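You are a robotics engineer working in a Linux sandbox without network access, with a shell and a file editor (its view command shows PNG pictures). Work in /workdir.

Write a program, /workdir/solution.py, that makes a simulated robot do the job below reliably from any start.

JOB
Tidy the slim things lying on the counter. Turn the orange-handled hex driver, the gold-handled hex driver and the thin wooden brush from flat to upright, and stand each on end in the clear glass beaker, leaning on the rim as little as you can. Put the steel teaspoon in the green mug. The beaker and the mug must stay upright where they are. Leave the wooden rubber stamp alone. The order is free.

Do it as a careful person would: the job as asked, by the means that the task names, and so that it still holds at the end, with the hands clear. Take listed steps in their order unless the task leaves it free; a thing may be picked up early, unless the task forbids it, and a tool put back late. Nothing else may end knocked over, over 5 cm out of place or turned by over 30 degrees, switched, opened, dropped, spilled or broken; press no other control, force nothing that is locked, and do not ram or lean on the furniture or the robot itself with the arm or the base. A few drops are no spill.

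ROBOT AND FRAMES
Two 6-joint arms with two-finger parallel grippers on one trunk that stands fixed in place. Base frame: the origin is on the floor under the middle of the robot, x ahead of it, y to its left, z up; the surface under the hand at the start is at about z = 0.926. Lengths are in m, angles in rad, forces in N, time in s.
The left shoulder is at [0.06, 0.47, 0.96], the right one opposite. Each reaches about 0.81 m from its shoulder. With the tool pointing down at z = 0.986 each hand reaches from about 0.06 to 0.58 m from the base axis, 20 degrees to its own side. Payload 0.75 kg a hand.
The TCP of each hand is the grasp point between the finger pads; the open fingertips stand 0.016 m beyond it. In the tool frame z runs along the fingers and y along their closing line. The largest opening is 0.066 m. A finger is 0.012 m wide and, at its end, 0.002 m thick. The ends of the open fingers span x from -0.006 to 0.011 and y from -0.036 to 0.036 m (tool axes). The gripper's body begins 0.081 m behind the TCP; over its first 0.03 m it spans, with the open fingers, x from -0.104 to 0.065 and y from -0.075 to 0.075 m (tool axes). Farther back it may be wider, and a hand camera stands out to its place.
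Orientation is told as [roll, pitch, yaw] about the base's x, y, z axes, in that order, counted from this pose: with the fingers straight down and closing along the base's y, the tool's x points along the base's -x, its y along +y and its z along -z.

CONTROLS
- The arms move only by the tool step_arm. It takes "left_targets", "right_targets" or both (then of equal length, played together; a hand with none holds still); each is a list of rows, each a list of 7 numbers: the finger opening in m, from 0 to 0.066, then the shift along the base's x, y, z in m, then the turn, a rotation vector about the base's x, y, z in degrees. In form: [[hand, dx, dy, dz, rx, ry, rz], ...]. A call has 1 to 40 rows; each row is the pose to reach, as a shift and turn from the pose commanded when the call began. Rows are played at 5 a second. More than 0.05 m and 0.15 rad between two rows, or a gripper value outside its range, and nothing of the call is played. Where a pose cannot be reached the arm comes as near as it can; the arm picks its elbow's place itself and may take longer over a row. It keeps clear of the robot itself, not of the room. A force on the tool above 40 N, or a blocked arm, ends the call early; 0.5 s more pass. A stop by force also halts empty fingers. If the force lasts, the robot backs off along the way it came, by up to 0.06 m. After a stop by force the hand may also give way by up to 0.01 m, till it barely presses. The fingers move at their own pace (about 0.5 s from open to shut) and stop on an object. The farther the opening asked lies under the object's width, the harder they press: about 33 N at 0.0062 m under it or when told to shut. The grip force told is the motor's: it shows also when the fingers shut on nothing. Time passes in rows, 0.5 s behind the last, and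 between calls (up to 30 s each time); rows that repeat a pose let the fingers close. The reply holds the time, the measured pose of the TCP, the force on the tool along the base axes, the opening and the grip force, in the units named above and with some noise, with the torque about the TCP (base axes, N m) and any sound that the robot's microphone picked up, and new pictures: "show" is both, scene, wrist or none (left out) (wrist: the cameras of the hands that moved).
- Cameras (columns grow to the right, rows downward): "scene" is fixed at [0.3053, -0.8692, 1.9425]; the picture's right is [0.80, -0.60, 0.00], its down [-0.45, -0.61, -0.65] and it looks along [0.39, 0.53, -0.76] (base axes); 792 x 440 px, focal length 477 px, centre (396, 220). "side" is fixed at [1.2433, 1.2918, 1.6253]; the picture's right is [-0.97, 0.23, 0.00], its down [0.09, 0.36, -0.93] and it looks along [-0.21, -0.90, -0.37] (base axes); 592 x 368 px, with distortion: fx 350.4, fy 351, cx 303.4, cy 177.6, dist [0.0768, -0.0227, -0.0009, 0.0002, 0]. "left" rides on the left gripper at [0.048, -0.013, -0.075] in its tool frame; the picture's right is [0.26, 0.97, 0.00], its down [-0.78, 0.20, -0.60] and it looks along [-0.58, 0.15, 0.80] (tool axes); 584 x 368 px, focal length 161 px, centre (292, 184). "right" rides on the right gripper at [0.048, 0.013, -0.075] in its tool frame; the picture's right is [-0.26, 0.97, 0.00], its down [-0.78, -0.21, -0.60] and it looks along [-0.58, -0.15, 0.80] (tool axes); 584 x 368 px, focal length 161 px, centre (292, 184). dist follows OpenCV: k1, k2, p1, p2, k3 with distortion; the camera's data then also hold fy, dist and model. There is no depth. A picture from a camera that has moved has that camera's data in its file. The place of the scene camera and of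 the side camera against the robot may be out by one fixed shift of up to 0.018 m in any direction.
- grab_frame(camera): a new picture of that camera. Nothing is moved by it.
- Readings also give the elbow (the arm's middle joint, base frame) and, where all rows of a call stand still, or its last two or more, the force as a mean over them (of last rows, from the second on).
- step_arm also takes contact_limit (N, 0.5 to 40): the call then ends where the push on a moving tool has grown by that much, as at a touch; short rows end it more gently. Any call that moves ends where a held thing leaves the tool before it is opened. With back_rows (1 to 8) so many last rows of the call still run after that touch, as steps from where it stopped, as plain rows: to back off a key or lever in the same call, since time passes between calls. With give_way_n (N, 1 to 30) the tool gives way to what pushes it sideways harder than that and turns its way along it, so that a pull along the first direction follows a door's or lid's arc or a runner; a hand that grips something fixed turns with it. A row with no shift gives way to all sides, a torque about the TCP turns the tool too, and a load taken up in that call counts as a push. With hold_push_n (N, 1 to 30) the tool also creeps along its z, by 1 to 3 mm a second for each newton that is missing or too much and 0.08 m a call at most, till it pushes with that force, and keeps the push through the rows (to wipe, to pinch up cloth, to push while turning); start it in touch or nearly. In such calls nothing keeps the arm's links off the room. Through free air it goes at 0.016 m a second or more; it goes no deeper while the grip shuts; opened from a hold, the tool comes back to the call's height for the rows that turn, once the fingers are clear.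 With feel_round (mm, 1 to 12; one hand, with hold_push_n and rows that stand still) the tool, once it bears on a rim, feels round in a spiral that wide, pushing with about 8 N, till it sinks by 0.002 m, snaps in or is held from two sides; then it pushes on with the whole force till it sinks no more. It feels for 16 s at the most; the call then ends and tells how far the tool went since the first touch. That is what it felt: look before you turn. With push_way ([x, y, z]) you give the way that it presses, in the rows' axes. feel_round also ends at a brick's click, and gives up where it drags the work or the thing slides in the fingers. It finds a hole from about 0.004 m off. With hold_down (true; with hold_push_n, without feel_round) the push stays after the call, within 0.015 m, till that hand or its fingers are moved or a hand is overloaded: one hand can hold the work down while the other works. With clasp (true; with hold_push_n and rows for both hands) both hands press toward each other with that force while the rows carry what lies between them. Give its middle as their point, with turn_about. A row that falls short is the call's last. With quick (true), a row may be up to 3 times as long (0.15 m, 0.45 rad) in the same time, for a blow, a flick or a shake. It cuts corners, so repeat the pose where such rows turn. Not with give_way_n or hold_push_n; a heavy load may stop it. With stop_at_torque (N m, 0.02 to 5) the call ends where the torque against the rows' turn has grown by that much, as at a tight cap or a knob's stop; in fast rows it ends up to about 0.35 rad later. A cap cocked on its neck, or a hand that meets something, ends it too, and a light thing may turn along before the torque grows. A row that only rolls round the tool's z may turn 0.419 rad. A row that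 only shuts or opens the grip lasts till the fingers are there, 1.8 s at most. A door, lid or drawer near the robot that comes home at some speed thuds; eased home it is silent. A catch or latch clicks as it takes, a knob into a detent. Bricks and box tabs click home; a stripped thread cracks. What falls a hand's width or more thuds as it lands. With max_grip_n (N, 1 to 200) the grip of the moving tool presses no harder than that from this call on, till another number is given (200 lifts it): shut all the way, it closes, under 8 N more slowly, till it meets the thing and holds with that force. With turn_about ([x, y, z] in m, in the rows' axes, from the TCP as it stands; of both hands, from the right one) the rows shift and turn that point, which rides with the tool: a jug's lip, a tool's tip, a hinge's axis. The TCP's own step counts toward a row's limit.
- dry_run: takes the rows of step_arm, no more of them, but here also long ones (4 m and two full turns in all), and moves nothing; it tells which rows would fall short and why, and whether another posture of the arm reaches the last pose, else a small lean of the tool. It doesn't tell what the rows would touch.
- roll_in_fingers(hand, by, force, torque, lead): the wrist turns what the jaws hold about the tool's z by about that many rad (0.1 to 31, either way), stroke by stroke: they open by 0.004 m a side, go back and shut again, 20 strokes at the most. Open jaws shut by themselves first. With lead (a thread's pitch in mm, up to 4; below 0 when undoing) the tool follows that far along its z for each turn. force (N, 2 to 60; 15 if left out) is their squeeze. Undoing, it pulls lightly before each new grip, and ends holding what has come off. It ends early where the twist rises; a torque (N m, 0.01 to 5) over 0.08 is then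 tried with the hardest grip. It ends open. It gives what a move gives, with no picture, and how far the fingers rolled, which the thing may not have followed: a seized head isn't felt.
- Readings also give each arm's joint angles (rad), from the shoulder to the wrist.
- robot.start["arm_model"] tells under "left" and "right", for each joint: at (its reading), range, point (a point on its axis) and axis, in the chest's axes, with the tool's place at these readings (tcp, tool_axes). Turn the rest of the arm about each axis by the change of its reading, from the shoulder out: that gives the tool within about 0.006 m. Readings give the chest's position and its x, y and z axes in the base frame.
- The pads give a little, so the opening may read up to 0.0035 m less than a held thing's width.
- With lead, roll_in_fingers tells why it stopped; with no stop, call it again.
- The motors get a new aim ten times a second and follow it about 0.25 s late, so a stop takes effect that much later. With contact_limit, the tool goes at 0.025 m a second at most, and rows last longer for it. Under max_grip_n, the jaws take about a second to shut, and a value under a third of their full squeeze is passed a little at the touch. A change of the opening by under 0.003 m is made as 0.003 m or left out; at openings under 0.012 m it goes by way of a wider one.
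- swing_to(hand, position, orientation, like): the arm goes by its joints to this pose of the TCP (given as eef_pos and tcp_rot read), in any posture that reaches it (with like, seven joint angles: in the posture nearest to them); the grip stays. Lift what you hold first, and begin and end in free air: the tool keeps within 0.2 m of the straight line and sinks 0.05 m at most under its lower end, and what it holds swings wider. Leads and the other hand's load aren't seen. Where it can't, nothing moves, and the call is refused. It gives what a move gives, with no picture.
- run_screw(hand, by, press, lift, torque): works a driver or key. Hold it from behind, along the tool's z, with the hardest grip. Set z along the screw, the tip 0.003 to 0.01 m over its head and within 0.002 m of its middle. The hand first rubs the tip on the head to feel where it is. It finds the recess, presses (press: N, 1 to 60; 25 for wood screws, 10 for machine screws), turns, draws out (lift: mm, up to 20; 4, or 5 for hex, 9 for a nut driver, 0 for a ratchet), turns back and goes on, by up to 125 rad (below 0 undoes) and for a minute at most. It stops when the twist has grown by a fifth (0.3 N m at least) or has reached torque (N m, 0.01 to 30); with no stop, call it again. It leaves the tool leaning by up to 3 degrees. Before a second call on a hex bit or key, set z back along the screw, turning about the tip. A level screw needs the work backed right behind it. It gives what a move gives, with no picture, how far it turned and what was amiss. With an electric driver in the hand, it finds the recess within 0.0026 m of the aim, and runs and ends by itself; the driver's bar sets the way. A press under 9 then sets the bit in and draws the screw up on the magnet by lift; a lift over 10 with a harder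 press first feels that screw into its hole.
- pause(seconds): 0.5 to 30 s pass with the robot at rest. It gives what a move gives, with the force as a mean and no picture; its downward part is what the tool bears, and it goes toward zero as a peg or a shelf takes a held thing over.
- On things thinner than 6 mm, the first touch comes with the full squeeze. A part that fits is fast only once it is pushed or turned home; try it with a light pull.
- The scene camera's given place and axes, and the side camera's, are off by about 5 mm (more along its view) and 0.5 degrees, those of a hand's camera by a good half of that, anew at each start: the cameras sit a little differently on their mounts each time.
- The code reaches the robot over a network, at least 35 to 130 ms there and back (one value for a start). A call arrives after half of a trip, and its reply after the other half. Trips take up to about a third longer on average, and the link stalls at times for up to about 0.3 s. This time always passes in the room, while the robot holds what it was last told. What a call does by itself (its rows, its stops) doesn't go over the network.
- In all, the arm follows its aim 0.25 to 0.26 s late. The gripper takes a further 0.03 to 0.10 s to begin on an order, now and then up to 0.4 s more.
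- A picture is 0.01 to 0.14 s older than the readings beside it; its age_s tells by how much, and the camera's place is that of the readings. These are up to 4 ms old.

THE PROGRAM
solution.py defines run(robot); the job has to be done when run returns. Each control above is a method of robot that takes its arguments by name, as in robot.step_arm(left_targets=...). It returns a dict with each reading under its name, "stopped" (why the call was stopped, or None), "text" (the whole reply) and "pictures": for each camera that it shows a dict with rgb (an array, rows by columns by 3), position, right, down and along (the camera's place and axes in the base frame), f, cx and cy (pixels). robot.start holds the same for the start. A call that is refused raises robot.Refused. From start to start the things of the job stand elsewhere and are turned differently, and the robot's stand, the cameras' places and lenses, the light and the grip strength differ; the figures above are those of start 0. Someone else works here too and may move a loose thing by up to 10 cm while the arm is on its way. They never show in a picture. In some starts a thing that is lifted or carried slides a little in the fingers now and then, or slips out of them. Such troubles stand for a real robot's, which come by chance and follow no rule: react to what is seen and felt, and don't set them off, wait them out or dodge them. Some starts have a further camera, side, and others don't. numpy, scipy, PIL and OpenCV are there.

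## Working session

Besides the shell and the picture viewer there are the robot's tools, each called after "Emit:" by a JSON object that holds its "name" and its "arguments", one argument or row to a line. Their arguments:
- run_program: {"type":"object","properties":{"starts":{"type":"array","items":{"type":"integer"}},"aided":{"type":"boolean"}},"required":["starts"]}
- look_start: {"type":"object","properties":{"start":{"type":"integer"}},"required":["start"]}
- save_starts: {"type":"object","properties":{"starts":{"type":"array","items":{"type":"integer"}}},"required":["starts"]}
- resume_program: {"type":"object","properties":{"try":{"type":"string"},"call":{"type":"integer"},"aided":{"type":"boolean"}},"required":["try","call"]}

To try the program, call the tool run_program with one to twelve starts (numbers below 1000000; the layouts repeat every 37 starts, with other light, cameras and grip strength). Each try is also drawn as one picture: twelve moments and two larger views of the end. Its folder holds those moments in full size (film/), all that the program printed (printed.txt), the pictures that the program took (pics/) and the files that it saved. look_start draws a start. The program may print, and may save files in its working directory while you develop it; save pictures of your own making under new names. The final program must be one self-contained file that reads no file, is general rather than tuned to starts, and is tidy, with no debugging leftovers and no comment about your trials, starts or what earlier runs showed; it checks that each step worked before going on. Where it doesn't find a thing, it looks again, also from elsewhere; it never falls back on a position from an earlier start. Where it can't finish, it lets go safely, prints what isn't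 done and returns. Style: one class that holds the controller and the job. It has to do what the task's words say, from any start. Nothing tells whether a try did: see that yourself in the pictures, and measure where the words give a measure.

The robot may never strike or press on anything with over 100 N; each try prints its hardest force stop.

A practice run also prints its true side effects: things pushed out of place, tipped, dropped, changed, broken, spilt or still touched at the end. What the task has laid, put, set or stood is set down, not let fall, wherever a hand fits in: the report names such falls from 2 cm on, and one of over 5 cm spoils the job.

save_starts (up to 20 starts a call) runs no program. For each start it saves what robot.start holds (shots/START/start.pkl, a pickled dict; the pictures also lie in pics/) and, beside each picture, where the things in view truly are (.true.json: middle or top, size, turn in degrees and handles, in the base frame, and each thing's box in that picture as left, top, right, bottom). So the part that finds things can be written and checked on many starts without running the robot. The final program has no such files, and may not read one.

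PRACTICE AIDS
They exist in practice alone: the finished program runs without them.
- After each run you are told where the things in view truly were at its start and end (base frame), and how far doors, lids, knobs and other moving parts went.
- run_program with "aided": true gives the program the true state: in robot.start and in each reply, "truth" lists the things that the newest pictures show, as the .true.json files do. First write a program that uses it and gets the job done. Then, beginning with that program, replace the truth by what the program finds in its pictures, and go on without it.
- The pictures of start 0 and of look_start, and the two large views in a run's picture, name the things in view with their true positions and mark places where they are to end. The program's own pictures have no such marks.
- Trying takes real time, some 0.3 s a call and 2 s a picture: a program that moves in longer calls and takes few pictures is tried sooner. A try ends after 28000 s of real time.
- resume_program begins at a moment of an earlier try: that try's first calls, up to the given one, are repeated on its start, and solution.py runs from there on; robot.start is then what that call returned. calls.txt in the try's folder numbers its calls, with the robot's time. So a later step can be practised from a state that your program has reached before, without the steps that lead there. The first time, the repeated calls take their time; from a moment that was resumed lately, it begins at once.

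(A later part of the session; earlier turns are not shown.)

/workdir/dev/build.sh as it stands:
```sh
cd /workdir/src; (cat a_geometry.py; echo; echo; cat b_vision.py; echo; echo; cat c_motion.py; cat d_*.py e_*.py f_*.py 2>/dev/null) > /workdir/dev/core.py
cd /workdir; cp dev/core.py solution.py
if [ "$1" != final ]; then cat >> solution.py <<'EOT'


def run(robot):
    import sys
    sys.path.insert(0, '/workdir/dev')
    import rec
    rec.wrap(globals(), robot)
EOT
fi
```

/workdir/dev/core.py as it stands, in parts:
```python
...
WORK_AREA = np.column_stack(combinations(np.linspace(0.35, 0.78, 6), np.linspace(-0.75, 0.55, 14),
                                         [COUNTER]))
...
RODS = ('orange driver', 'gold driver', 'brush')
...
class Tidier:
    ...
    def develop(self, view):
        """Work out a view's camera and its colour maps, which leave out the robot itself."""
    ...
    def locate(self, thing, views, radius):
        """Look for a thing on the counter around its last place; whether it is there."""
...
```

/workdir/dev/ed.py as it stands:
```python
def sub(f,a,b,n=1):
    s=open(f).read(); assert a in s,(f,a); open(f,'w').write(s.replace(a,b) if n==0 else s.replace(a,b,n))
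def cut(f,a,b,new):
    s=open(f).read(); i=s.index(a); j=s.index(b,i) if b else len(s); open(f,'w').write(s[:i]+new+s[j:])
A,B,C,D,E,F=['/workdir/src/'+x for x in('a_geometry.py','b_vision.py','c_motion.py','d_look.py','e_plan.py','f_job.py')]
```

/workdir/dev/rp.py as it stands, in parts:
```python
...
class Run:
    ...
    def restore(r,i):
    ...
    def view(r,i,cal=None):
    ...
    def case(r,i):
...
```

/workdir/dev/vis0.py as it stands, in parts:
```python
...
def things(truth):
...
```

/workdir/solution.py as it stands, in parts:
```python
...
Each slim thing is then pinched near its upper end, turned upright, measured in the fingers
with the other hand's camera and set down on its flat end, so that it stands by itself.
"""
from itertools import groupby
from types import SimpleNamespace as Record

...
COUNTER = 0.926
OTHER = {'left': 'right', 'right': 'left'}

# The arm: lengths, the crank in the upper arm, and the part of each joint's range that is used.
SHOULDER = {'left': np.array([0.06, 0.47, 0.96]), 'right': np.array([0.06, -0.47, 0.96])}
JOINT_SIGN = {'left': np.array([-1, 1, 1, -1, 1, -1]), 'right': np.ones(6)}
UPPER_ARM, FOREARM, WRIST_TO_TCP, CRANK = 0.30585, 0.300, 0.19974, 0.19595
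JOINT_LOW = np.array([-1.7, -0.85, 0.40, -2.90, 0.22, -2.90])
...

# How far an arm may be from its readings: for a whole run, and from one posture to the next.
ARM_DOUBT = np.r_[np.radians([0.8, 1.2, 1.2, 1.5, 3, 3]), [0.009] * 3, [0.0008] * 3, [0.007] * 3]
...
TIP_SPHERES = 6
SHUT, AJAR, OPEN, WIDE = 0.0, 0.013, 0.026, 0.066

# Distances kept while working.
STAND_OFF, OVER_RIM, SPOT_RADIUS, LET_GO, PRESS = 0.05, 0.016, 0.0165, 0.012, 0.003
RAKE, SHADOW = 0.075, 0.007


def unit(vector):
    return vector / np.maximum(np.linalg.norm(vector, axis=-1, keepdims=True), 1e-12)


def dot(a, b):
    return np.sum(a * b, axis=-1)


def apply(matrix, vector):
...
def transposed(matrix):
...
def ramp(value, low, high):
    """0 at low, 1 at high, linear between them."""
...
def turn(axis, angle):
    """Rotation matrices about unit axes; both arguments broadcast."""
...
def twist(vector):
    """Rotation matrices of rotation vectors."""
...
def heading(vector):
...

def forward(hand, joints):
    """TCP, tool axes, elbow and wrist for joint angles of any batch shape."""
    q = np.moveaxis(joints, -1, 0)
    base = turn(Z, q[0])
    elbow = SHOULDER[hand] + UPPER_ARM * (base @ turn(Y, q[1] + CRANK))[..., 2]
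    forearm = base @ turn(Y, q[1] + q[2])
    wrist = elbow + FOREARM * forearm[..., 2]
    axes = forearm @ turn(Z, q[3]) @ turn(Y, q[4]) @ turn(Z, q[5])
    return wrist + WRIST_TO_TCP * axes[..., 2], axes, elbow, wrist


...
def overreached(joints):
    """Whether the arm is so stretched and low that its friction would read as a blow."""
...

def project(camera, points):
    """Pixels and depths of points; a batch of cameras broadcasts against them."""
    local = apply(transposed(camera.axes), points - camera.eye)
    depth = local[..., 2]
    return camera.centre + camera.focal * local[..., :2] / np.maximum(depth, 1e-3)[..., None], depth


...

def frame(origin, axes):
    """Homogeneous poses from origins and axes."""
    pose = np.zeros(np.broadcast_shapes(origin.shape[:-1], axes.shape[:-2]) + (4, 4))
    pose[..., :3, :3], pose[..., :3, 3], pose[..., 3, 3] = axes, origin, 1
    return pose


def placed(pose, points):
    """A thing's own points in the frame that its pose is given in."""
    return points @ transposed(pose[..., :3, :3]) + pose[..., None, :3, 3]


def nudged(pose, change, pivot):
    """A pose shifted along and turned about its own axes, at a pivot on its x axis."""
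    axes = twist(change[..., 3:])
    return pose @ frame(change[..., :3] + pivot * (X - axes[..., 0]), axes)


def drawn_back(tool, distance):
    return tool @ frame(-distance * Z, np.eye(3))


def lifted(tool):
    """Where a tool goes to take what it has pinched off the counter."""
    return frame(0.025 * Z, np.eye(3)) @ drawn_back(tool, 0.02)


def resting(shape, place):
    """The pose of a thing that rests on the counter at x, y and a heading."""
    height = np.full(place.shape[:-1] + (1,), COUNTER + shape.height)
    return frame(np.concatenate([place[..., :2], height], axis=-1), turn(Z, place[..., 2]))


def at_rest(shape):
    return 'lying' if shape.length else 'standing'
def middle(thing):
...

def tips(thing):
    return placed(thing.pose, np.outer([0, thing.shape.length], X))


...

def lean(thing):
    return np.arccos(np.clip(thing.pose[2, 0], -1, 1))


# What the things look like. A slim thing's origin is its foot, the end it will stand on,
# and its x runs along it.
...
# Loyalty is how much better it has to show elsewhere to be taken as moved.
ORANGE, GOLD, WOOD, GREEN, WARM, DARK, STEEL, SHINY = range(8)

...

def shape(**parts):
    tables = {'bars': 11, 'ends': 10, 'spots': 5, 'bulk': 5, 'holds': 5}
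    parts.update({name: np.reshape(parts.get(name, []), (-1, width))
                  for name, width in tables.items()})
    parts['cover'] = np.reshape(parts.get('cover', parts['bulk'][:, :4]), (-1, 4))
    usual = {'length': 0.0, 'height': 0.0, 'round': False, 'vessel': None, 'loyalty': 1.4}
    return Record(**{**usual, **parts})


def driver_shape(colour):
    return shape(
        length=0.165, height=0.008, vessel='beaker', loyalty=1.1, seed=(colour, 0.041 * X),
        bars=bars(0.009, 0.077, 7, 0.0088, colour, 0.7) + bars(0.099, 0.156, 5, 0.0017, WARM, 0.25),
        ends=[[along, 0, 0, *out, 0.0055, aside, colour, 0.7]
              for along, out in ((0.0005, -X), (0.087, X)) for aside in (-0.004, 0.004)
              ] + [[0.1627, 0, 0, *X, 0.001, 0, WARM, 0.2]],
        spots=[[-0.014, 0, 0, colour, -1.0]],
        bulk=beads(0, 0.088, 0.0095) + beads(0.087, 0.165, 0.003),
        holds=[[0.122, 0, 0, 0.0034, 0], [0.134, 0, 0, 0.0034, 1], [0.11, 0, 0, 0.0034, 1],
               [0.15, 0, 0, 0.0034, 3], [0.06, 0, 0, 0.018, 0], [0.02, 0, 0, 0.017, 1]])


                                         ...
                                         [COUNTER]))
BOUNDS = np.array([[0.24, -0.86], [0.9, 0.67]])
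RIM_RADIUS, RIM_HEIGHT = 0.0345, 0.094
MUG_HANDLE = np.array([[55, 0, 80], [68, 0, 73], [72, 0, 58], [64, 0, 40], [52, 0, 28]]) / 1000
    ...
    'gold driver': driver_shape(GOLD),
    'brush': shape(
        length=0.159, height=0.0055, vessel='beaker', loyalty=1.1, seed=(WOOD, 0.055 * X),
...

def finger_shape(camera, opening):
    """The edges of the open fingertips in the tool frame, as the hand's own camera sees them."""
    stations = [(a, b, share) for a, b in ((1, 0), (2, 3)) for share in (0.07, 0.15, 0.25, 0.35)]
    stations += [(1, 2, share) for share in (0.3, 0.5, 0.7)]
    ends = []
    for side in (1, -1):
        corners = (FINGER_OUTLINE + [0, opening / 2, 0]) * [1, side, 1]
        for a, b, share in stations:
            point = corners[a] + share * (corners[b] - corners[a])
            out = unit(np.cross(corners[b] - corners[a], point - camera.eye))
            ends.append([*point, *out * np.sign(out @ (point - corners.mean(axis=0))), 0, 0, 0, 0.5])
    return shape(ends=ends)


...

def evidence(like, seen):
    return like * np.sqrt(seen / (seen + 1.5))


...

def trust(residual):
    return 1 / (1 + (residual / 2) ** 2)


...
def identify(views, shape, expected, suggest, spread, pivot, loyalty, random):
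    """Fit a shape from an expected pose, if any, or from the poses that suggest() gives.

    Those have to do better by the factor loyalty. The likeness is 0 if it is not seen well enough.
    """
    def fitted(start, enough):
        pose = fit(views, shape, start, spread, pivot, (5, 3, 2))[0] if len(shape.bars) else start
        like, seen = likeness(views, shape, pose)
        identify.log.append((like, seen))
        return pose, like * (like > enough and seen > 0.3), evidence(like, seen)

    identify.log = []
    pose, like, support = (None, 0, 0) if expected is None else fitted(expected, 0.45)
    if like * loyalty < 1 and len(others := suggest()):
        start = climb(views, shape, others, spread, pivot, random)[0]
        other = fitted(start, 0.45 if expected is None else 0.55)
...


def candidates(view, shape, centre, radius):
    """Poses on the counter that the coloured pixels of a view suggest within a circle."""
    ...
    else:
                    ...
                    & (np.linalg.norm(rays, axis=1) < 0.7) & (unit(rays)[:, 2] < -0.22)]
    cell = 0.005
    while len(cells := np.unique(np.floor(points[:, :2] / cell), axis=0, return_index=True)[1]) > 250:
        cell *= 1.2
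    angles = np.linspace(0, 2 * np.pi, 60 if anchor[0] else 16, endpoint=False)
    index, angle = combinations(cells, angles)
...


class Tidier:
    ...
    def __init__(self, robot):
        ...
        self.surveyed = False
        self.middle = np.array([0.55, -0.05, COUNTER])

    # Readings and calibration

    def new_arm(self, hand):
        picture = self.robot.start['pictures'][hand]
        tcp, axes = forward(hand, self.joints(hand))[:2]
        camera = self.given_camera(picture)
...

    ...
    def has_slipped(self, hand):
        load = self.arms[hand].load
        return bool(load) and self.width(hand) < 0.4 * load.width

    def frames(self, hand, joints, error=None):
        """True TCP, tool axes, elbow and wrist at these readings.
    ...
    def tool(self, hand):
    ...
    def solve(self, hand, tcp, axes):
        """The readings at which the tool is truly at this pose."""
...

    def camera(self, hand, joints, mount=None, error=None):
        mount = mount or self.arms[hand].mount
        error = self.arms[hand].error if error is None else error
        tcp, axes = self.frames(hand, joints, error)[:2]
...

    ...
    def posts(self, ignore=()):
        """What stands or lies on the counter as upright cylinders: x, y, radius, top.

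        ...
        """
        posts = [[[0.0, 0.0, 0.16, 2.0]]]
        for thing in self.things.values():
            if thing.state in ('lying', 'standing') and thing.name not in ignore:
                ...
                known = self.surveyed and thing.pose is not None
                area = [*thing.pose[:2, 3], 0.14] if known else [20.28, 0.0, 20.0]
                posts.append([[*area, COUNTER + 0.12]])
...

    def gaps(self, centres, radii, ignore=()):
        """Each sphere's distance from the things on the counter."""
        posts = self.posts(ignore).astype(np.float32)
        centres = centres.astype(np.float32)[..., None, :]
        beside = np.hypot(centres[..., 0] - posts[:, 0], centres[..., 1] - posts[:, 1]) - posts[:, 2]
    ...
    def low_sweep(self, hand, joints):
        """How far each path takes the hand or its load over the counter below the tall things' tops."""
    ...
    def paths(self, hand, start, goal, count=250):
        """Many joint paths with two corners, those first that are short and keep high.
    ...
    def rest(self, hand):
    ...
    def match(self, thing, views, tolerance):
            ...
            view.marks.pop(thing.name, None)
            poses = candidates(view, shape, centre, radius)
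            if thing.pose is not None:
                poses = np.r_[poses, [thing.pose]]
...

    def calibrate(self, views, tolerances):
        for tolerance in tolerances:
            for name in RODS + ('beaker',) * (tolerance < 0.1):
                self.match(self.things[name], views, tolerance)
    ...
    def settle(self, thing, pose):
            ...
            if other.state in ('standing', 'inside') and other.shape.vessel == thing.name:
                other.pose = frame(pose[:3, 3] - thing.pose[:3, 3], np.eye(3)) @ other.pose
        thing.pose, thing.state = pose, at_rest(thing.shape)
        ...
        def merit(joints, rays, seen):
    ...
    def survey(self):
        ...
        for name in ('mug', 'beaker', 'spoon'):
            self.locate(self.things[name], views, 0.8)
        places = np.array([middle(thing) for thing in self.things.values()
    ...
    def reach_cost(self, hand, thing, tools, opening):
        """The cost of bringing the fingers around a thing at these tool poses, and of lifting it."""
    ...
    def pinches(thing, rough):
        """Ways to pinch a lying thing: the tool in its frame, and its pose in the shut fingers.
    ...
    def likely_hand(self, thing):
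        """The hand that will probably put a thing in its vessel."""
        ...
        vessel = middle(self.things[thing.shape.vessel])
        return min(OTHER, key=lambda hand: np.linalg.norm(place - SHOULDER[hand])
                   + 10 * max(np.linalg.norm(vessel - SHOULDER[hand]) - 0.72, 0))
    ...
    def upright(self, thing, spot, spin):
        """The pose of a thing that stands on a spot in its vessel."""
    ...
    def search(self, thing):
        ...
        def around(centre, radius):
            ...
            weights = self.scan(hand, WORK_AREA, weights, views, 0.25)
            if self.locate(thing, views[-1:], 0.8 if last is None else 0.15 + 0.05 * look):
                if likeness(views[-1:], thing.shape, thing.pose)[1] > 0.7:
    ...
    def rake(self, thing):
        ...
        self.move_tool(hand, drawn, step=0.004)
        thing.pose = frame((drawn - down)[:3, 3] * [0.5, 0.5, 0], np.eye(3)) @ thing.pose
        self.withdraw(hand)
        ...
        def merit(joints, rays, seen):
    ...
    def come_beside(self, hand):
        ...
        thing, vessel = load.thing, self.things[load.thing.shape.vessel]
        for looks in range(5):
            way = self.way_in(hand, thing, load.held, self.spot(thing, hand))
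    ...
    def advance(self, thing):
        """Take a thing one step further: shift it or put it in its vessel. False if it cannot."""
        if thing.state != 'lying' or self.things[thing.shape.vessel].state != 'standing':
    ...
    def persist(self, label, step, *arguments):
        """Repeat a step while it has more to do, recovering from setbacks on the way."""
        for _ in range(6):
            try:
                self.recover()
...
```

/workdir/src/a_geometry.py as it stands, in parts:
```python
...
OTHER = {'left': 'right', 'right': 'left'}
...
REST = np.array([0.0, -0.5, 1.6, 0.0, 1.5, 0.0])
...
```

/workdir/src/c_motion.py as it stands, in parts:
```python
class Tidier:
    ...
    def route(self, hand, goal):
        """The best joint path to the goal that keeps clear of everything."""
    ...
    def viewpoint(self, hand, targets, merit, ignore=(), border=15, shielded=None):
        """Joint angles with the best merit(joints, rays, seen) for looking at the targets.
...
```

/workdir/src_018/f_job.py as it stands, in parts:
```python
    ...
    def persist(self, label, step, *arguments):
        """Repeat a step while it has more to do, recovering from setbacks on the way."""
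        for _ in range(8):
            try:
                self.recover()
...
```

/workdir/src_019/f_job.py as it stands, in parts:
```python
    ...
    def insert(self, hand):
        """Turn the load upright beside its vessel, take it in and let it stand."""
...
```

View /workdir/dev/a.png

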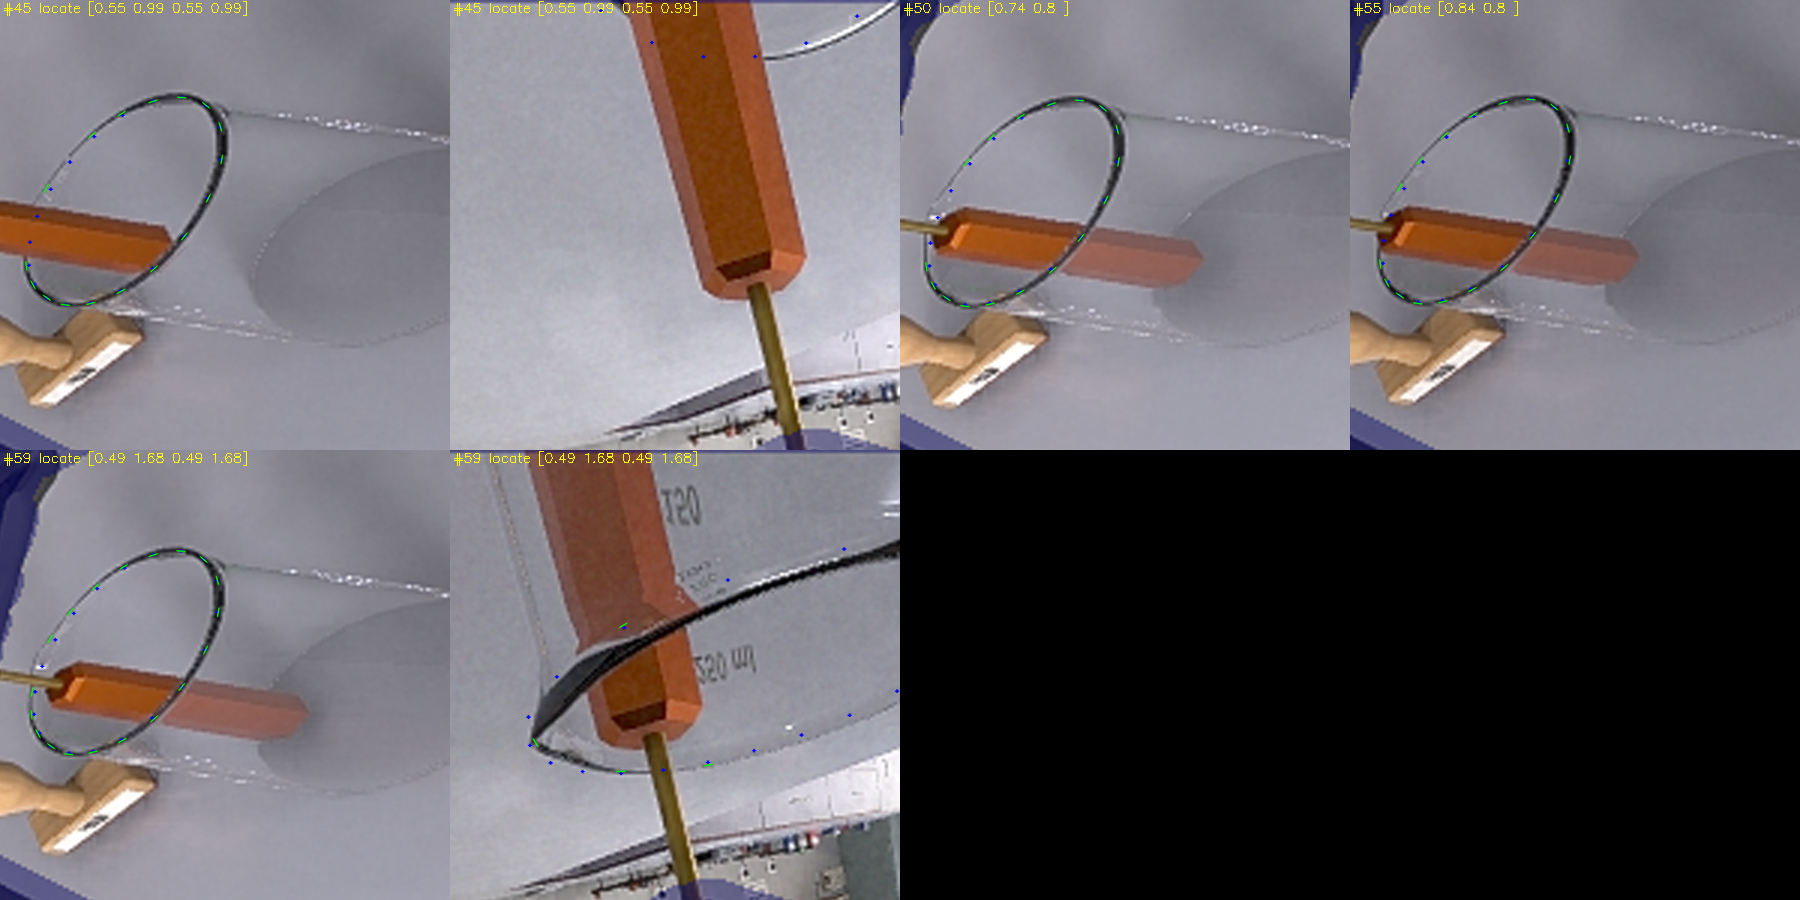

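```bash
cd /workdir; cat > /tmp/e.py <<'EOF'
from ed import *
sub(B,"        identify.log.append((like, seen))\n","")
sub(B,"    identify.log = []\n","")
sub(F,"for _ in range(6):\n            try:","for _ in range(8):\n            try:")
EOF
PYTHONPATH=dev python /tmp/e.py; sh dev/build.sh final; python -m pyflakes solution.py 2>&1 | head -3; awk 'length>100 {print FILENAME":"FNR": "$0}' src/*.py; python - <<'EOF'
import ast,re,collections
s=open('/workdir/solution.py').read(); t=ast.parse(s)
names=collections.Counter(re.findall(r'[A-Za-z_]\w*',s))
for n in ast.walk(t):
    if isinstance(n,ast.FunctionDef):
        if names[n.name]<2: print('unused def',n.name)
        st={x.id for x in ast.walk(n) if isinstance(x,ast.Name) and isinstance(x.ctx,ast.Store)}|{a.arg for a in n.args.args}
        ld={x.id for x in ast.walk(n) if isinstance(x,ast.Name) and isinstance(x.ctx,ast.Load)}
        if st-ld-{'_','self'}: print(n.name,'unused',st-ld-{'_','self'})
        if not ast.get_docstring(n) and n.end_lineno-n.lineno>5: print('nodoc',n.name,n.end_lineno-n.lineno)
    if isinstance(n,ast.Name) and isinstance(n.ctx,ast.Store) and names[n.id]<2: print('unused',n.id)
EOF
```

```text
python3.13: No module named pyflakes
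src/b_vision.py:169:             ends.append([*point, *out * np.sign(out @ (point - corners.mean(axis=0))), 0, 0, 0, 0.5])
src/b_vision.py:208:     column = np.clip(view.camera.centre[0] + view.camera.focal * points[..., 0] / depth, 0, width - 1.01)
src/b_vision.py:209:     row = np.clip(view.camera.centre[1] + view.camera.focal * points[..., 1] / depth, 0, height - 1.01)
src/b_vision.py:228:     along, across = (way[..., :2] - points[..., :2] * way[..., 2:] / depth for way in (along, across))
src/b_vision.py:230:     return normal, depth[..., 0] / (view.camera.focal * np.maximum(np.abs(dot(normal, across)), 0.1))
src/b_vision.py:338:             change -= np.linalg.solve(weighted @ slope.T + np.eye(6), weighted @ residual[0] + change)
src/b_vision.py:389:     while len(cells := np.unique(np.floor(points[:, :2] / cell), axis=0, return_index=True)[1]) > 250:
src/c_motion.py:24:                       shift=np.zeros(3), command=None, opening=WIDE, load=None, booked=[], exit=None)
src/c_motion.py:113:         beside = np.hypot(centres[..., 0] - posts[:, 0], centres[..., 1] - posts[:, 1]) - posts[:, 2]
src/c_motion.py:131:         tcp, axes = (np.expand_dims(part, joints.ndim - 1) for part in self.frames(hand, joints)[:2])
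src/c_motion.py:157:         """How far each path takes the hand or its load over the counter below the tall things' tops."""
src/c_motion.py:182:         return paths[np.argsort(length + 25 * self.low_sweep(hand, legs) + overreached(legs).sum(1))]
src/c_motion.py:296:         """Stop pressing on what the tool has met, so that it stays where it is once that is gone."""
src/c_motion.py:359:             comfort = (1 - 0.3 * ramp(joints[:, 2], 0.9, 0.5)) * (1 - 0.3 * ramp(height, 0.14, 0.08))
src/c_motion.py:364:             joints = np.r_[joints, np.repeat(joints, 60, 0) + self.random.normal(0, spread, (1200, 6))]
src/d_look.py:77:         centre, radius = (self.middle, 0.8) if thing.pose is None else (middle(thing), 0.6 * tolerance)
src/d_look.py:94:         points = eyes + rays * ((COUNTER + shape.height + anchor[2] - eyes[:, 2]) / rays[:, 2])[:, None]
src/d_look.py:110:         things = [thing for thing in self.things.values() if any(thing.name in v.marks for v in views)]
src/d_look.py:178:         poses = frame(place, turn(Z, angles + (0 if mug.pose is None else heading(mug.pose[:3, 0]))))
src/d_look.py:200:             return seen * np.minimum(1, near / distance) ** 2 * ramp(-rays[..., 2] / distance, 0.3, 0.7)
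src/d_look.py:203:             apart = np.linalg.norm((joints[:, None] - earlier) * [2, 1.5, 1.5, 1, 1.5, 0.6], axis=-1)
src/e_plan.py:20:         """The cost of bringing the fingers around a thing at these tool poses, and of lifting it."""
src/e_plan.py:35:                 np.radians([0, -25, 25, -45, 45] if rough else [0]), np.radians(np.linspace(-30, 30, 9)),
src/e_plan.py:43:             costs = (cost + (roll / 0.3) ** 2 + (skew / 0.4) ** 2 + 3 * ramp(depth, 0.005, 0.0015) ** 2
src/e_plan.py:68:         shoulders = [SHOULDER[self.likely_hand(other)] for other in others if other.state != 'standing']
src/e_plan.py:130:         fine, rough = ([pinch for pinch in self.pinches(thing, rough) if pinch.tool[1, 1] ** 2 > 0.999]
src/e_plan.py:162:                 costs = [pinch.cost for pinch in pinches] + self.reach_cost(hand, thing, tools, OPEN)
src/e_plan.py:179:         """The best way to rake a thing toward a shoulder with the undersides of the leaning fingers.
src/f_job.py:191:         """Aim a hand's camera anew at a vessel and at a slim thing in these poses, the last in it."""
src/f_job.py:199:             return (seen.mean(axis=1) ** 3 * np.minimum(1, 0.22 / distance) * ramp(distance, 0.12, 0.2)
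src/f_job.py:226:         """Turn the load upright beside its vessel, in the other hand's view; the way in from there."""
nodoc shape 6
nodoc driver_shape 10
unused def __init__
nodoc __init__ 9
nodoc new_arm 7
nodoc camera 6
come_beside unused {'looks'}
nodoc suggest 7
nodoc suggest 7
unused looks
```

```bash
cd /workdir; cp -r src src_022; cat > /tmp/e.py <<'EOF'
from ed import *
# constants
sub(A,'''OTHER = {'left': 'right', 'right': 'left'}
''','''OTHER = {'left': 'right', 'right': 'left'}

# The part of the counter that is worked on, as lowest and highest x and y, and its middle.
BOUNDS = np.array([[0.24, -0.86], [0.9, 0.67]])
CENTRE = np.array([0.55, -0.05, COUNTER])
''')
sub(A,'''# How far an arm may be from its readings: for a whole run, and from one posture to the next.''',
'''# How far an arm may be from its readings: throughout, and from one posture to the next.''')
sub(A,'''SHUT, AJAR, OPEN, WIDE = 0.0, 0.013, 0.026, 0.066

# Distances kept while working.
STAND_OFF, OVER_RIM, SPOT_RADIUS, LET_GO, PRESS = 0.05, 0.016, 0.0165, 0.012, 0.003
RAKE, SHADOW = 0.075, 0.007

''','''SHUT, AJAR, OPEN, WIDE = 0.0, 0.013, 0.026, 0.066

STAND_OFF = 0.05      # from where close work begins
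OVER_RIM = 0.016      # how high a load passes over a vessel's rim
SPOT_RADIUS = 0.0165  # how far from the beaker's middle the rods stand
LET_GO = 0.012        # how much the fingers open to let go
PRESS = 0.003         # how far below the beaker's floor a rod is aimed, to be sure that it stands
RAKE = 0.075          # how far the fingertips draw in what is out of reach
SHADOW = 0.007        # how far a shadow reaches around a thing
LARGEST_MOVE = 0.12   # how far from its place a thing is first looked for


# Geometry
''')
sub(A,'''def forward(hand, joints):''','''def frame(origin, axes):
    """Homogeneous poses from origins and axes."""
    pose = np.zeros(np.broadcast_shapes(origin.shape[:-1], axes.shape[:-2]) + (4, 4))
    pose[..., :3, :3], pose[..., :3, 3], pose[..., 3, 3] = axes, origin, 1
    return pose


def placed(pose, points):
    """A thing's own points in the frame that its pose is given in."""
    return points @ transposed(pose[..., :3, :3]) + pose[..., None, :3, 3]


def shifted(pose, shift):
    return frame(shift, np.eye(3)) @ pose


def nudged(pose, change, pivot):
    """A pose shifted along and turned about its own axes, at a pivot on its x axis."""
    axes = twist(change[..., 3:])
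    return pose @ frame(change[..., :3] + pivot * (X - axes[..., 0]), axes)


def drawn_back(tool, distance):
    return tool @ frame(-distance * Z, np.eye(3))


def lifted(tool):
    """Where a tool goes to take what it has pinched off the counter."""
    return shifted(drawn_back(tool, 0.02), 0.025 * Z)


# The arms' joints

def forward(hand, joints):''')
cut(B,"def frame(origin, axes):","def resting(shape, place):","")
s=open(A).read(); i=s.index("def project(camera, points):"); cam=s[i:]; open(A,'w').write(s[:i].rstrip()+'\n')
s=open(B).read(); i=s.index("# What the things look like."); helpers=s[:i]; open(B,'w').write(s[i:])
cut(B,"# What the things look like.","ORANGE, GOLD,","""# The things

# A thing is 'lying', 'held', 'standing' on its foot or, like the spoon, just 'inside' its vessel.
# It is 'lost' while it has to be looked for, and 'missing' if that was in vain.
# A slim thing's origin is its foot, the end it will stand on, and its x runs along it.
# Its shape tells what it looks like and how it is handled:
#   bars     stripes of one colour: point, direction, half sizes, colour, contrast
#   ends     where a stripe stops: point, way out, radius, offset aside, colour, contrast
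#   spots    points that have a colour, or with a negative weight lack it: point, colour, weight
#   seed     a colour to look for, and a point that has it
#   loyalty  how much better it has to show elsewhere to be taken as moved
#   bulk     what to keep clear of: point, radius, rise
#   cover    what hides other things: point, radius
#   holds    where it can be pinched: point, width, cost
""")
sub(B,"def finger_shape(camera, opening):",helpers+"# Finding shapes in pictures\n\n"+cam.rstrip()+"\n\n\ndef finger_shape(camera, opening):")
sub(B,"BOUNDS = np.array([[0.24, -0.86], [0.9, 0.67]])\n","")
sub(B,"def shape(**parts):\n","def new_shape(**parts):\n    \"\"\"A shape with these parts, and the usual ones for the rest.\"\"\"\n")
sub(B,"    return shape(\n        length=0.165","    \"\"\"A hex driver: a handle of this colour at the foot, and a thin brass shaft.\"\"\"\n    return new_shape(\n        length=0.165")
sub(B,"': shape(","': new_shape(",0)
sub(B,"return shape(ends=ends)","return new_shape(ends=ends)")
sub(B,"""            ends.append([*point, *out * np.sign(out @ (point - corners.mean(axis=0))), 0, 0, 0, 0.5])
""","""            out *= np.sign(out @ (point - corners.mean(axis=0)))
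            ends.append([*point, *out, 0, 0, 0, 0.5])
""")
sub(B,"""    column = np.clip(view.camera.centre[0] + view.camera.focal * points[..., 0] / depth, 0, width - 1.01)
    row = np.clip(view.camera.centre[1] + view.camera.focal * points[..., 1] / depth, 0, height - 1.01)
""","""    centre, focal = view.camera.centre, view.camera.focal
    column = np.clip(centre[0] + focal * points[..., 0] / depth, 0, width - 1.01)
    row = np.clip(centre[1] + focal * points[..., 1] / depth, 0, height - 1.01)
""")
sub(B,"""    along, across = (way[..., :2] - points[..., :2] * way[..., 2:] / depth for way in (along, across))
    normal = unit(along[..., ::-1] * np.float32([-1, 1]))
    return normal, depth[..., 0] / (view.camera.focal * np.maximum(np.abs(dot(normal, across)), 0.1))
""","""    along, across = (way[..., :2] - points[..., :2] * way[..., 2:] / depth
                     for way in (along, across))
    normal = unit(along[..., ::-1] * np.float32([-1, 1]))
    slant = np.maximum(np.abs(dot(normal, across)), 0.1)
    return normal, depth[..., 0] / (view.camera.focal * slant)
""")
sub(B,"""            change -= np.linalg.solve(weighted @ slope.T + np.eye(6), weighted @ residual[0] + change)
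""","""            change -= np.linalg.solve(weighted @ slope.T + np.eye(6),
                                      weighted @ residual[0] + change)
""")
sub(B,"""    cell = 0.005
    while len(cells := np.unique(np.floor(points[:, :2] / cell), axis=0, return_index=True)[1]) > 250:
        cell *= 1.2
""","""    for cell in 0.005 * 1.2 ** np.arange(30):
        cells = np.unique(np.floor(points[:, :2] / cell), axis=0, return_index=True)[1]
        if len(cells) <= 250:
            break
""")
sub(B,"""    Those have to do better by the factor loyalty. The likeness is 0 if it is not seen well enough.
""","""    Those have to do better by the factor loyalty. Its likeness is 0 if it is not seen well enough.
""")
sub(B,"def evidence(like, seen):\n","def evidence(like, seen):\n    \"\"\"A likeness, counted the more, the more of the shape it rests on.\"\"\"\n")
sub(B,"def trust(residual):\n","def trust(residual):\n    \"\"\"The weight of a mark in a fit, which falls off for outliers.\"\"\"\n")
sub(B,"def lean(thing):\n","def lean(thing):\n    \"\"\"A slim thing's angle from upright.\"\"\"\n")
# class
sub(C,"        self.middle = np.array([0.55, -0.05, COUNTER])\n","")
for f in (C,D,E,F):
    s=open(f).read(); open(f,'w').write(s.replace('self.middle','CENTRE'))
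sub(C,"    def new_arm(self, hand):\n","""    def new_arm(self, hand):
        \"\"\"An arm's camera mount, calibration, last commands, load and plans.\"\"\"
""")
sub(C,"""                      shift=np.zeros(3), command=None, opening=WIDE, load=None, booked=[], exit=None)
""","""                      shift=np.zeros(3), command=None, opening=WIDE,
                      load=None, booked=[], exit=None)
""")
sub(C,"    def camera(self, hand, joints, mount=None, error=None):\n","""    def camera(self, hand, joints, mount=None, error=None):
        \"\"\"Where a hand's camera truly is at these readings.\"\"\"
""")
sub(C,"""        beside = np.hypot(centres[..., 0] - posts[:, 0], centres[..., 1] - posts[:, 1]) - posts[:, 2]
        above = centres[..., 2] - posts[:, 3]
""","""        beside = np.hypot(centres[..., 0] - x, centres[..., 1] - y) - radius
        above = centres[..., 2] - top
""")
sub(C,"        posts = self.posts(ignore).astype(np.float32)\n","        x, y, radius, top = self.posts(ignore).astype(np.float32).T\n")
sub(C,"""        tcp, axes = (np.expand_dims(part, joints.ndim - 1) for part in self.frames(hand, joints)[:2])
        load = self.arms[hand].load
        bulk = load.thing.shape.bulk
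        return tcp + apply(axes, placed(load.held, bulk[:, :3])), bulk[:, 3]
""","""        load = self.arms[hand].load
        bulk = load.thing.shape.bulk
        return placed(frame(*self.frames(hand, joints)[:2]) @ load.held, bulk[:, :3]), bulk[:, 3]
""")
sub(C,'''"""How far each path takes the hand or its load over the counter below the tall things' tops."""''','''"""How far each path takes the hand or its load across the counter below the rims."""''')
sub(C,"""        return paths[np.argsort(length + 25 * self.low_sweep(hand, legs) + overreached(legs).sum(1))]
""","""        costs = length + 25 * self.low_sweep(hand, legs) + overreached(legs).sum(axis=1)
        return paths[np.argsort(costs)]
""")
sub(C,'''"""Stop pressing on what the tool has met, so that it stays where it is once that is gone."""''','''"""Stop pressing on what the tool has met, so that it does not sink when it lets go."""''')
sub(C,"""            comfort = (1 - 0.3 * ramp(joints[:, 2], 0.9, 0.5)) * (1 - 0.3 * ramp(height, 0.14, 0.08))
            value = comfort * merit(joints, rays, seen)
""","""            stretched, low = ramp(joints[:, 2], 0.9, 0.5), ramp(height, 0.14, 0.08)
            value = (1 - 0.3 * stretched) * (1 - 0.3 * low) * merit(joints, rays, seen)
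""")
sub(C,"""            joints = np.r_[joints, np.repeat(joints, 60, 0) + self.random.normal(0, spread, (1200, 6))]
""","""            nearby = np.repeat(joints, 60, axis=0)
            joints = np.r_[joints, nearby + self.random.normal(0, spread, nearby.shape)]
""")
sub(C,"""        posts = [[[0.0, 0.0, 0.16, 2.0]]]
""","""        trunk, whole_counter = [0.0, 0.0, 0.16, 2.0], [20.28, 0.0, 20.0]
        posts = [[trunk]]
""")
sub(C,"if known else [20.28, 0.0, 20.0]","if known else whole_counter")
sub(C,'''        """What stands or lies on the counter as upright cylinders: x, y, radius, top.''','''        """What the arms have to avoid, as upright cylinders: x, y, radius, top.''')
sub(D,"""        centre, radius = (CENTRE, 0.8) if thing.pose is None else (middle(thing), 0.6 * tolerance)
""","""        radius = np.inf if thing.pose is None else 0.6 * tolerance
""")
sub(D,"poses = candidates(view, shape, centre, radius)\n            if thing.pose","poses = candidates(view, shape, whereabouts(thing), radius)\n            if thing.pose")
sub(D,"        centre = CENTRE if thing.pose is None else middle(thing)\n","")
sub(D,"poses = candidates(view, shape, centre, radius)","poses = candidates(view, shape, whereabouts(thing), radius)")
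sub(E,"        place = CENTRE if thing.pose is None else middle(thing)\n","")
sub(E,"np.linalg.norm(place - SHOULDER[hand])","np.linalg.norm(whereabouts(thing) - SHOULDER[hand])")
sub(F,"around(CENTRE if last is None else middle(thing), 0.15)","around(whereabouts(thing), 0.15)")
sub(B,"def tips(thing):","def whereabouts(thing):\n    return CENTRE if thing.pose is None else middle(thing)\n\n\ndef tips(thing):")
sub(D,"views, 0.8)","views, np.inf)",0)
sub(F,"0.8 if last is None","np.inf if last is None")
sub(F,", 0.12)",", LARGEST_MOVE)",0)
sub(D,"""        points = eyes + rays * ((COUNTER + shape.height + anchor[2] - eyes[:, 2]) / rays[:, 2])[:, None]
""","""        points = eyes + rays * (COUNTER + shape.height + anchor[2] - eyes[:, 2:]) / rays[:, 2:]
""")
sub(D,"""        things = [thing for thing in self.things.values() if any(thing.name in v.marks for v in views)]
""","""        things = [thing for thing in self.things.values()
                  if any(thing.name in view.marks for view in views)]
""")
sub(D,"""        poses = frame(place, turn(Z, angles + (0 if mug.pose is None else heading(mug.pose[:3, 0]))))
""","""        former = 0 if mug.pose is None else heading(mug.pose[:3, 0])
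        poses = frame(place, turn(Z, former + angles))
""")
sub(D,"other.pose = frame(pose[:3, 3] - thing.pose[:3, 3], np.eye(3)) @ other.pose","other.pose = shifted(other.pose, pose[:3, 3] - thing.pose[:3, 3])")
sub(F,"frame((drawn - down)[:3, 3] * [0.5, 0.5, 0], np.eye(3)) @ thing.pose","shifted(thing.pose, (drawn - down)[:3, 3] * [0.5, 0.5, 0])")
sub(D,"""            return seen * np.minimum(1, near / distance) ** 2 * ramp(-rays[..., 2] / distance, 0.3, 0.7)
""","""            steep = ramp(-rays[..., 2] / distance, 0.3, 0.7)
            return seen * np.minimum(1, near / distance) ** 2 * steep
""")
sub(D,"""            apart = np.linalg.norm((joints[:, None] - earlier) * [2, 1.5, 1.5, 1, 1.5, 0.6], axis=-1)
            novelty = np.minimum(apart.min(axis=1), 2)
""","""            apart = (joints[:, None] - earlier) * [2, 1.5, 1.5, 1, 1.5, 0.6]
            novelty = np.minimum(np.linalg.norm(apart, axis=-1).min(axis=1), 2)
""")
sub(D,"    def calibrate(self, views, tolerances):\n","    def calibrate(self, views, tolerances):\n        \"\"\"Match and adjust in turn, with ever tighter tolerances.\"\"\"\n")
sub(E,'''"""The cost of bringing the fingers around a thing at these tool poses, and of lifting it."""''','''"""The cost of bringing the fingers around a thing at these tool poses and lifting it."""''')
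sub(E,"""                np.radians([0, -25, 25, -45, 45] if rough else [0]), np.radians(np.linspace(-30, 30, 9)),
""","""                np.radians([0, -25, 25, -45, 45] if rough else [0]),
                np.radians(np.linspace(-30, 30, 9)),
""")
sub(E,"""            costs = (cost + (roll / 0.3) ** 2 + (skew / 0.4) ** 2 + 3 * ramp(depth, 0.005, 0.0015) ** 2
""","""            costs = (cost + (roll / 0.3) ** 2 + (skew / 0.4) ** 2
                     + 3 * ramp(depth, 0.005, 0.0015) ** 2
""")
sub(E,"""        shoulders = [SHOULDER[self.likely_hand(other)] for other in others if other.state != 'standing']
""","""        shoulders = [SHOULDER[self.likely_hand(other)]
                     for other in others if other.state != 'standing']
""")
sub(E,"""        fine, rough = ([pinch for pinch in self.pinches(thing, rough) if pinch.tool[1, 1] ** 2 > 0.999]
                       for rough in (False, True))
""","""        fine, rough = ([pinch for pinch in self.pinches(thing, rough)
                        if pinch.tool[1, 1] ** 2 > 0.999] for rough in (False, True))
""")
sub(E,"""                costs = [pinch.cost for pinch in pinches] + self.reach_cost(hand, thing, tools, OPEN)
""","""                costs = self.reach_cost(hand, thing, tools, OPEN)
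                costs += [pinch.cost for pinch in pinches]
""")
sub(E,'''"""The best way to rake a thing toward a shoulder with the undersides of the leaning fingers.''','''"""The best way to rake a thing toward a shoulder with the leaning fingers.''')
sub(F,'''"""Aim a hand's camera anew at a vessel and at a slim thing in these poses, the last in it."""''','''"""Aim a hand's camera anew at a vessel and at a slim thing on its way into it.

        It had best look along the way across, in which the other hand sees the least.
        """''')
sub(F,"""            return (seen.mean(axis=1) ** 3 * np.minimum(1, 0.22 / distance) * ramp(distance, 0.12, 0.2)
                    * (0.5 + np.abs(sight @ across)) * ramp(-sight[:, 2], 0.25, 0.6) * novelty)
""","""            near = np.minimum(1, 0.22 / distance) * ramp(distance, 0.12, 0.2)
            aimed = (0.5 + np.abs(sight @ across)) * ramp(-sight[:, 2], 0.25, 0.6)
            return seen.mean(axis=1) ** 3 * near * aimed * novelty
""")
sub(F,'''"""Turn the load upright beside its vessel, in the other hand's view; the way in from there."""''','''"""Turn the load upright beside its vessel, in the other hand's view; give the way in."""''')
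sub(F,"for looks in range(5):","for _ in range(5):")
sub(F,'''"""Take a thing one step further: shift it or put it in its vessel. False if it cannot."""''','''"""Rake a thing nearer, shift it or put it in its vessel; whether there was a way to."""''')
sub(A,'''with the other hand's camera and set down on its flat end, so that it stands by itself.
''','''with the other hand's camera and set down on its flat end, so that it stands by itself.
What lies awkwardly is first raked nearer or laid down where a hand can take it better.
A setback is a RuntimeError; after one the hands are freed and lost things are looked for.
''')
EOF
PYTHONPATH=dev python /tmp/e.py; sh dev/build.sh final; awk 'length>100 {print FILENAME":"FNR": "$0}' src/*.py; sed -n 1,60p solution.py; sed -n '/^def resample/,/^def bars/p' solution.py; grep -n "LARGEST_MOVE\|shape(" solution.py | cut -c1-140; OMP_NUM_THREADS=1 python dev/t17.py | tail -8
```

```text
"""Stand two hex drivers and a brush upright in a beaker and put a teaspoon in a mug.

The arms first look the counter over and calibrate their own joint errors on what they see.
Each slim thing is then pinched near its upper end, turned upright, measured in the fingers
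with the other hand's camera and set down on its flat end, so that it stands by itself.
What lies awkwardly is first raked nearer or laid down where a hand can take it better.
A setback is a RuntimeError; after one the hands are freed and lost things are looked for.
"""
from itertools import groupby
from types import SimpleNamespace as Record

import cv2
import numpy as np
from scipy.spatial import Delaunay
from scipy.spatial.transform import Rotation

X, Y, Z = np.eye(3)
COUNTER = 0.926
OTHER = {'left': 'right', 'right': 'left'}

# The part of the counter that is worked on, as lowest and highest x and y, and its middle.
BOUNDS = np.array([[0.24, -0.86], [0.9, 0.67]])
CENTRE = np.array([0.55, -0.05, COUNTER])

# The arm: lengths, the crank in the upper arm, and the part of each joint's range that is used.
SHOULDER = {'left': np.array([0.06, 0.47, 0.96]), 'right': np.array([0.06, -0.47, 0.96])}
JOINT_SIGN = {'left': np.array([-1, 1, 1, -1, 1, -1]), 'right': np.ones(6)}
UPPER_ARM, FOREARM, WRIST_TO_TCP, CRANK = 0.30585, 0.300, 0.19974, 0.19595
JOINT_LOW = np.array([-1.7, -0.85, 0.40, -2.90, 0.22, -2.90])
JOINT_HIGH = np.array([1.7, 1.20, 2.55, 2.90, 2.12, 2.90])
STRETCHED_ELBOW = 0.88
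REST = np.array([0.0, -0.5, 1.6, 0.0, 1.5, 0.0])
TOOL_DOWN = np.diag([-1.0, 1.0, -1.0])

# How far an arm may be from its readings: throughout, and from one posture to the next.
ARM_DOUBT = np.r_[np.radians([0.8, 1.2, 1.2, 1.5, 3, 3]), [0.009] * 3, [0.0008] * 3, [0.007] * 3]
SLACK_DOUBT = np.radians([0.1, 0.15, 0.15, 0.2, 0.2, 0.2])

# The hand in the tool frame. A finger's y counts from its pad; spheres are x, y, z, radius.
FINGERTIP = np.array([0.003, 0.0, 0.017])
FINGER_OUTLINE = np.array([[16.6, 25.1, -31.7], [7.6, 0.5, 17.9],
                           [-1.6, -0.1, 15.0], [-20.3, 5.5, -28.9]]) / 1000
FINGER_HULL = np.array([
    [[8, 0, 18], [8, 2, 18], [-2, 0, 17], [-2, 2, 17]],
    [[21, 0, -36], [18, 25, -32], [-21, 2, -32], [-16, 25, -34]],
    [[26, 3, -50], [26, 27, -50], [-21, 5, -56], [-21, 27, -56]],
    [[20, 8, -70], [20, 29, -70], [-21, 8, -70], [-21, 29, -70]]]) / 1000
FINGER_SPHERES = np.array([
    [3, 0.5, 13, 5], [2.5, 2, 5, 7.5], [2, 4, -5, 10.5],
    [1, 7, -18, 15], [1, 10, -36, 20], [2.5, 13, -58, 24]]) / 1000
PALM_SPHERES = np.array([
    [0, 56, -100, 27], [0, -56, -100, 27], [0, 22, -104, 32], [0, -22, -104, 32],
    [-50, 0, -105, 28], [-84, 0, -110, 34], [50, 0, -88, 26],
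    [0, 0, -145, 42], [0, 0, -195, 42]]) / 1000
TIP_SPHERES = 6
SHUT, AJAR, OPEN, WIDE = 0.0, 0.013, 0.026, 0.066

STAND_OFF = 0.05      # from where close work begins
OVER_RIM = 0.016      # how high a load passes over a vessel's rim
SPOT_RADIUS = 0.0165  # how far from the beaker's middle the rods stand
def resample(corners, step):
    """Joint angles along a polyline, about step apart, and their distance along it."""
    along = np.r_[0, np.cumsum(np.abs(np.diff(corners, axis=0)).max(axis=1) + 1e-9)]
    stations = np.linspace(0, along[-1], int(along[-1] / step) + 2)
    return np.stack([np.interp(stations, along, column) for column in corners.T], 1), stations


# The things

# A thing is 'lying', 'held', 'standing' on its foot or, like the spoon, just 'inside' its vessel.
# It is 'lost' while it has to be looked for, and 'missing' if that was in vain.
# A slim thing's origin is its foot, the end it will stand on, and its x runs along it.
# Its shape tells what it looks like and how it is handled:
#   bars     stripes of one colour: point, direction, half sizes, colour, contrast
#   ends     where a stripe stops: point, way out, radius, offset aside, colour, contrast
#   spots    points that have a colour, or with a negative weight lack it: point, colour, weight
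#   seed     a colour to look for, and a point that has it
#   loyalty  how much better it has to show elsewhere to be taken as moved
#   bulk     what to keep clear of: point, radius, rise
#   cover    what hides other things: point, radius
#   holds    where it can be pinched: point, width, cost
ORANGE, GOLD, WOOD, GREEN, WARM, DARK, STEEL, SHINY = range(8)


def bars(first, last, count, radius, colour, contrast, direction=X):
65:LARGEST_MOVE = 0.12   # how far from its place a thing is first looked for
233:def new_shape(**parts):
236:    parts.update({name: np.reshape(parts.get(name, []), (-1, width))
238:    parts['cover'] = np.reshape(parts.get('cover', parts['bulk'][:, :4]), (-1, 4))
243:def driver_shape(colour):
245:    return new_shape(
271:    'orange driver': driver_shape(ORANGE),
272:    'gold driver': driver_shape(GOLD),
273:    'brush': new_shape(
281:    'spoon': new_shape(
293:    'beaker': new_shape(
298:    'mug': new_shape(
307:    'stamp': new_shape(
372:def finger_shape(camera, opening):
384:    return new_shape(ends=ends)
570:            poses = nudged(poses[order, None], changes, pivot).reshape(-1, 4, 4)
799:        legs = np.linspace(paths[:, :-1], paths[:, 1:], 7, axis=2).reshape(len(paths), -1, 6)
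939:                corners = pixels[section:section + 2].reshape(-1, 2).astype(np.int32)
1056:        pose = fit(shadows, finger_shape(arm.mount, views[0].opening), np.eye(4),
1128:        for thing, place in zip(things, values[30:first_slack].reshape(-1, 3)):
1130:        for view, slack in zip(views, values[first_slack:].reshape(-1, 6)):
1450:                if not self.locate(thing, views, LARGEST_MOVE):
1456:        if not self.locate(thing, views, LARGEST_MOVE) or displacement(thing, expected) > 0.02:
1627:        rods = placed(poses[::-1], np.outer([0.005, 0.04, 0.08, 0.15], X)).reshape(-1, 3)
1649:        found = any(self.locate(vessel, some, LARGEST_MOVE) for some in (views, views[:1]))
1726:        self.locate(self.things['mug'], [self.snapshot(OTHER[hand])], LARGEST_MOVE)
[ 0.12065494  0.01986204 -0.004     ]
0.02 0.02 inf   0.4s
0.04 0.04 14.028424370896051 right True 0.5s
0.06 0.06 11.908351267935252 right True 0.9s
0 0.03 13.94062028527504 right True 0.5s
0 0.05 11.864723395244527 right True 0.6s
0.0 0.07 11.0336145652143 right True 0.6s
-0.01 0.08 9.224689712028173 right True 0.8s
```

```bash
cd /workdir; sh dev/build.sh; rm -f dev/resume.txt; OMP_NUM_THREADS=1 python - <<'EOF'
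import sys; sys.path.insert(0,'dev')
from rp import *
r=Run('020_start55')
idx=[i for i,e in enumerate(r.log) if e['kind']=='locate' and e['name']=='spoon' and len(e['views'])>10][0]
s,V=r.case(idx); ref={n:t.pose for n,t in s.things.items()}
for t in s.things.values(): t.pose=None; t.state='lost'
for a in s.arms.values(): a.error=np.zeros(15)
for v in V: s.develop(v)
s.calibrate(V,[0.17,0.17,0.06,0.025])
for n in ('mug','beaker',*RODS,'stamp','spoon'): print(n,s.locate(s.things[n],V,np.inf), None if ref[n] is None else ((s.things[n].pose-ref[n])[:2,3]*1e3).round(1))
i=[i for i,e in enumerate(r.log) if e['kind']=='measure'][0]; s=r.restore(i); h=[h for h,a in s.arms.items() if a.load][0]
print(len(s.route(h,REST+[0,0.5,0,0,0,0])), s.viewpoint(OTHER[h],WORK_AREA,lambda j,r,seen:seen.mean(1)).round(2))
EOF
rm -rf src_023; cp -r src src_023
```

```text
mug True [0. 0.]
beaker True [0. 0.]
orange driver True [0. 0.]
gold driver True [0. 0.]
brush True [0.1 0. ]
stamp True [-0.7 -0.2]
spoon True [-0.4 -4.5]
4 [ 0.64 -0.61  0.87  0.22  1.81  2.11]
```

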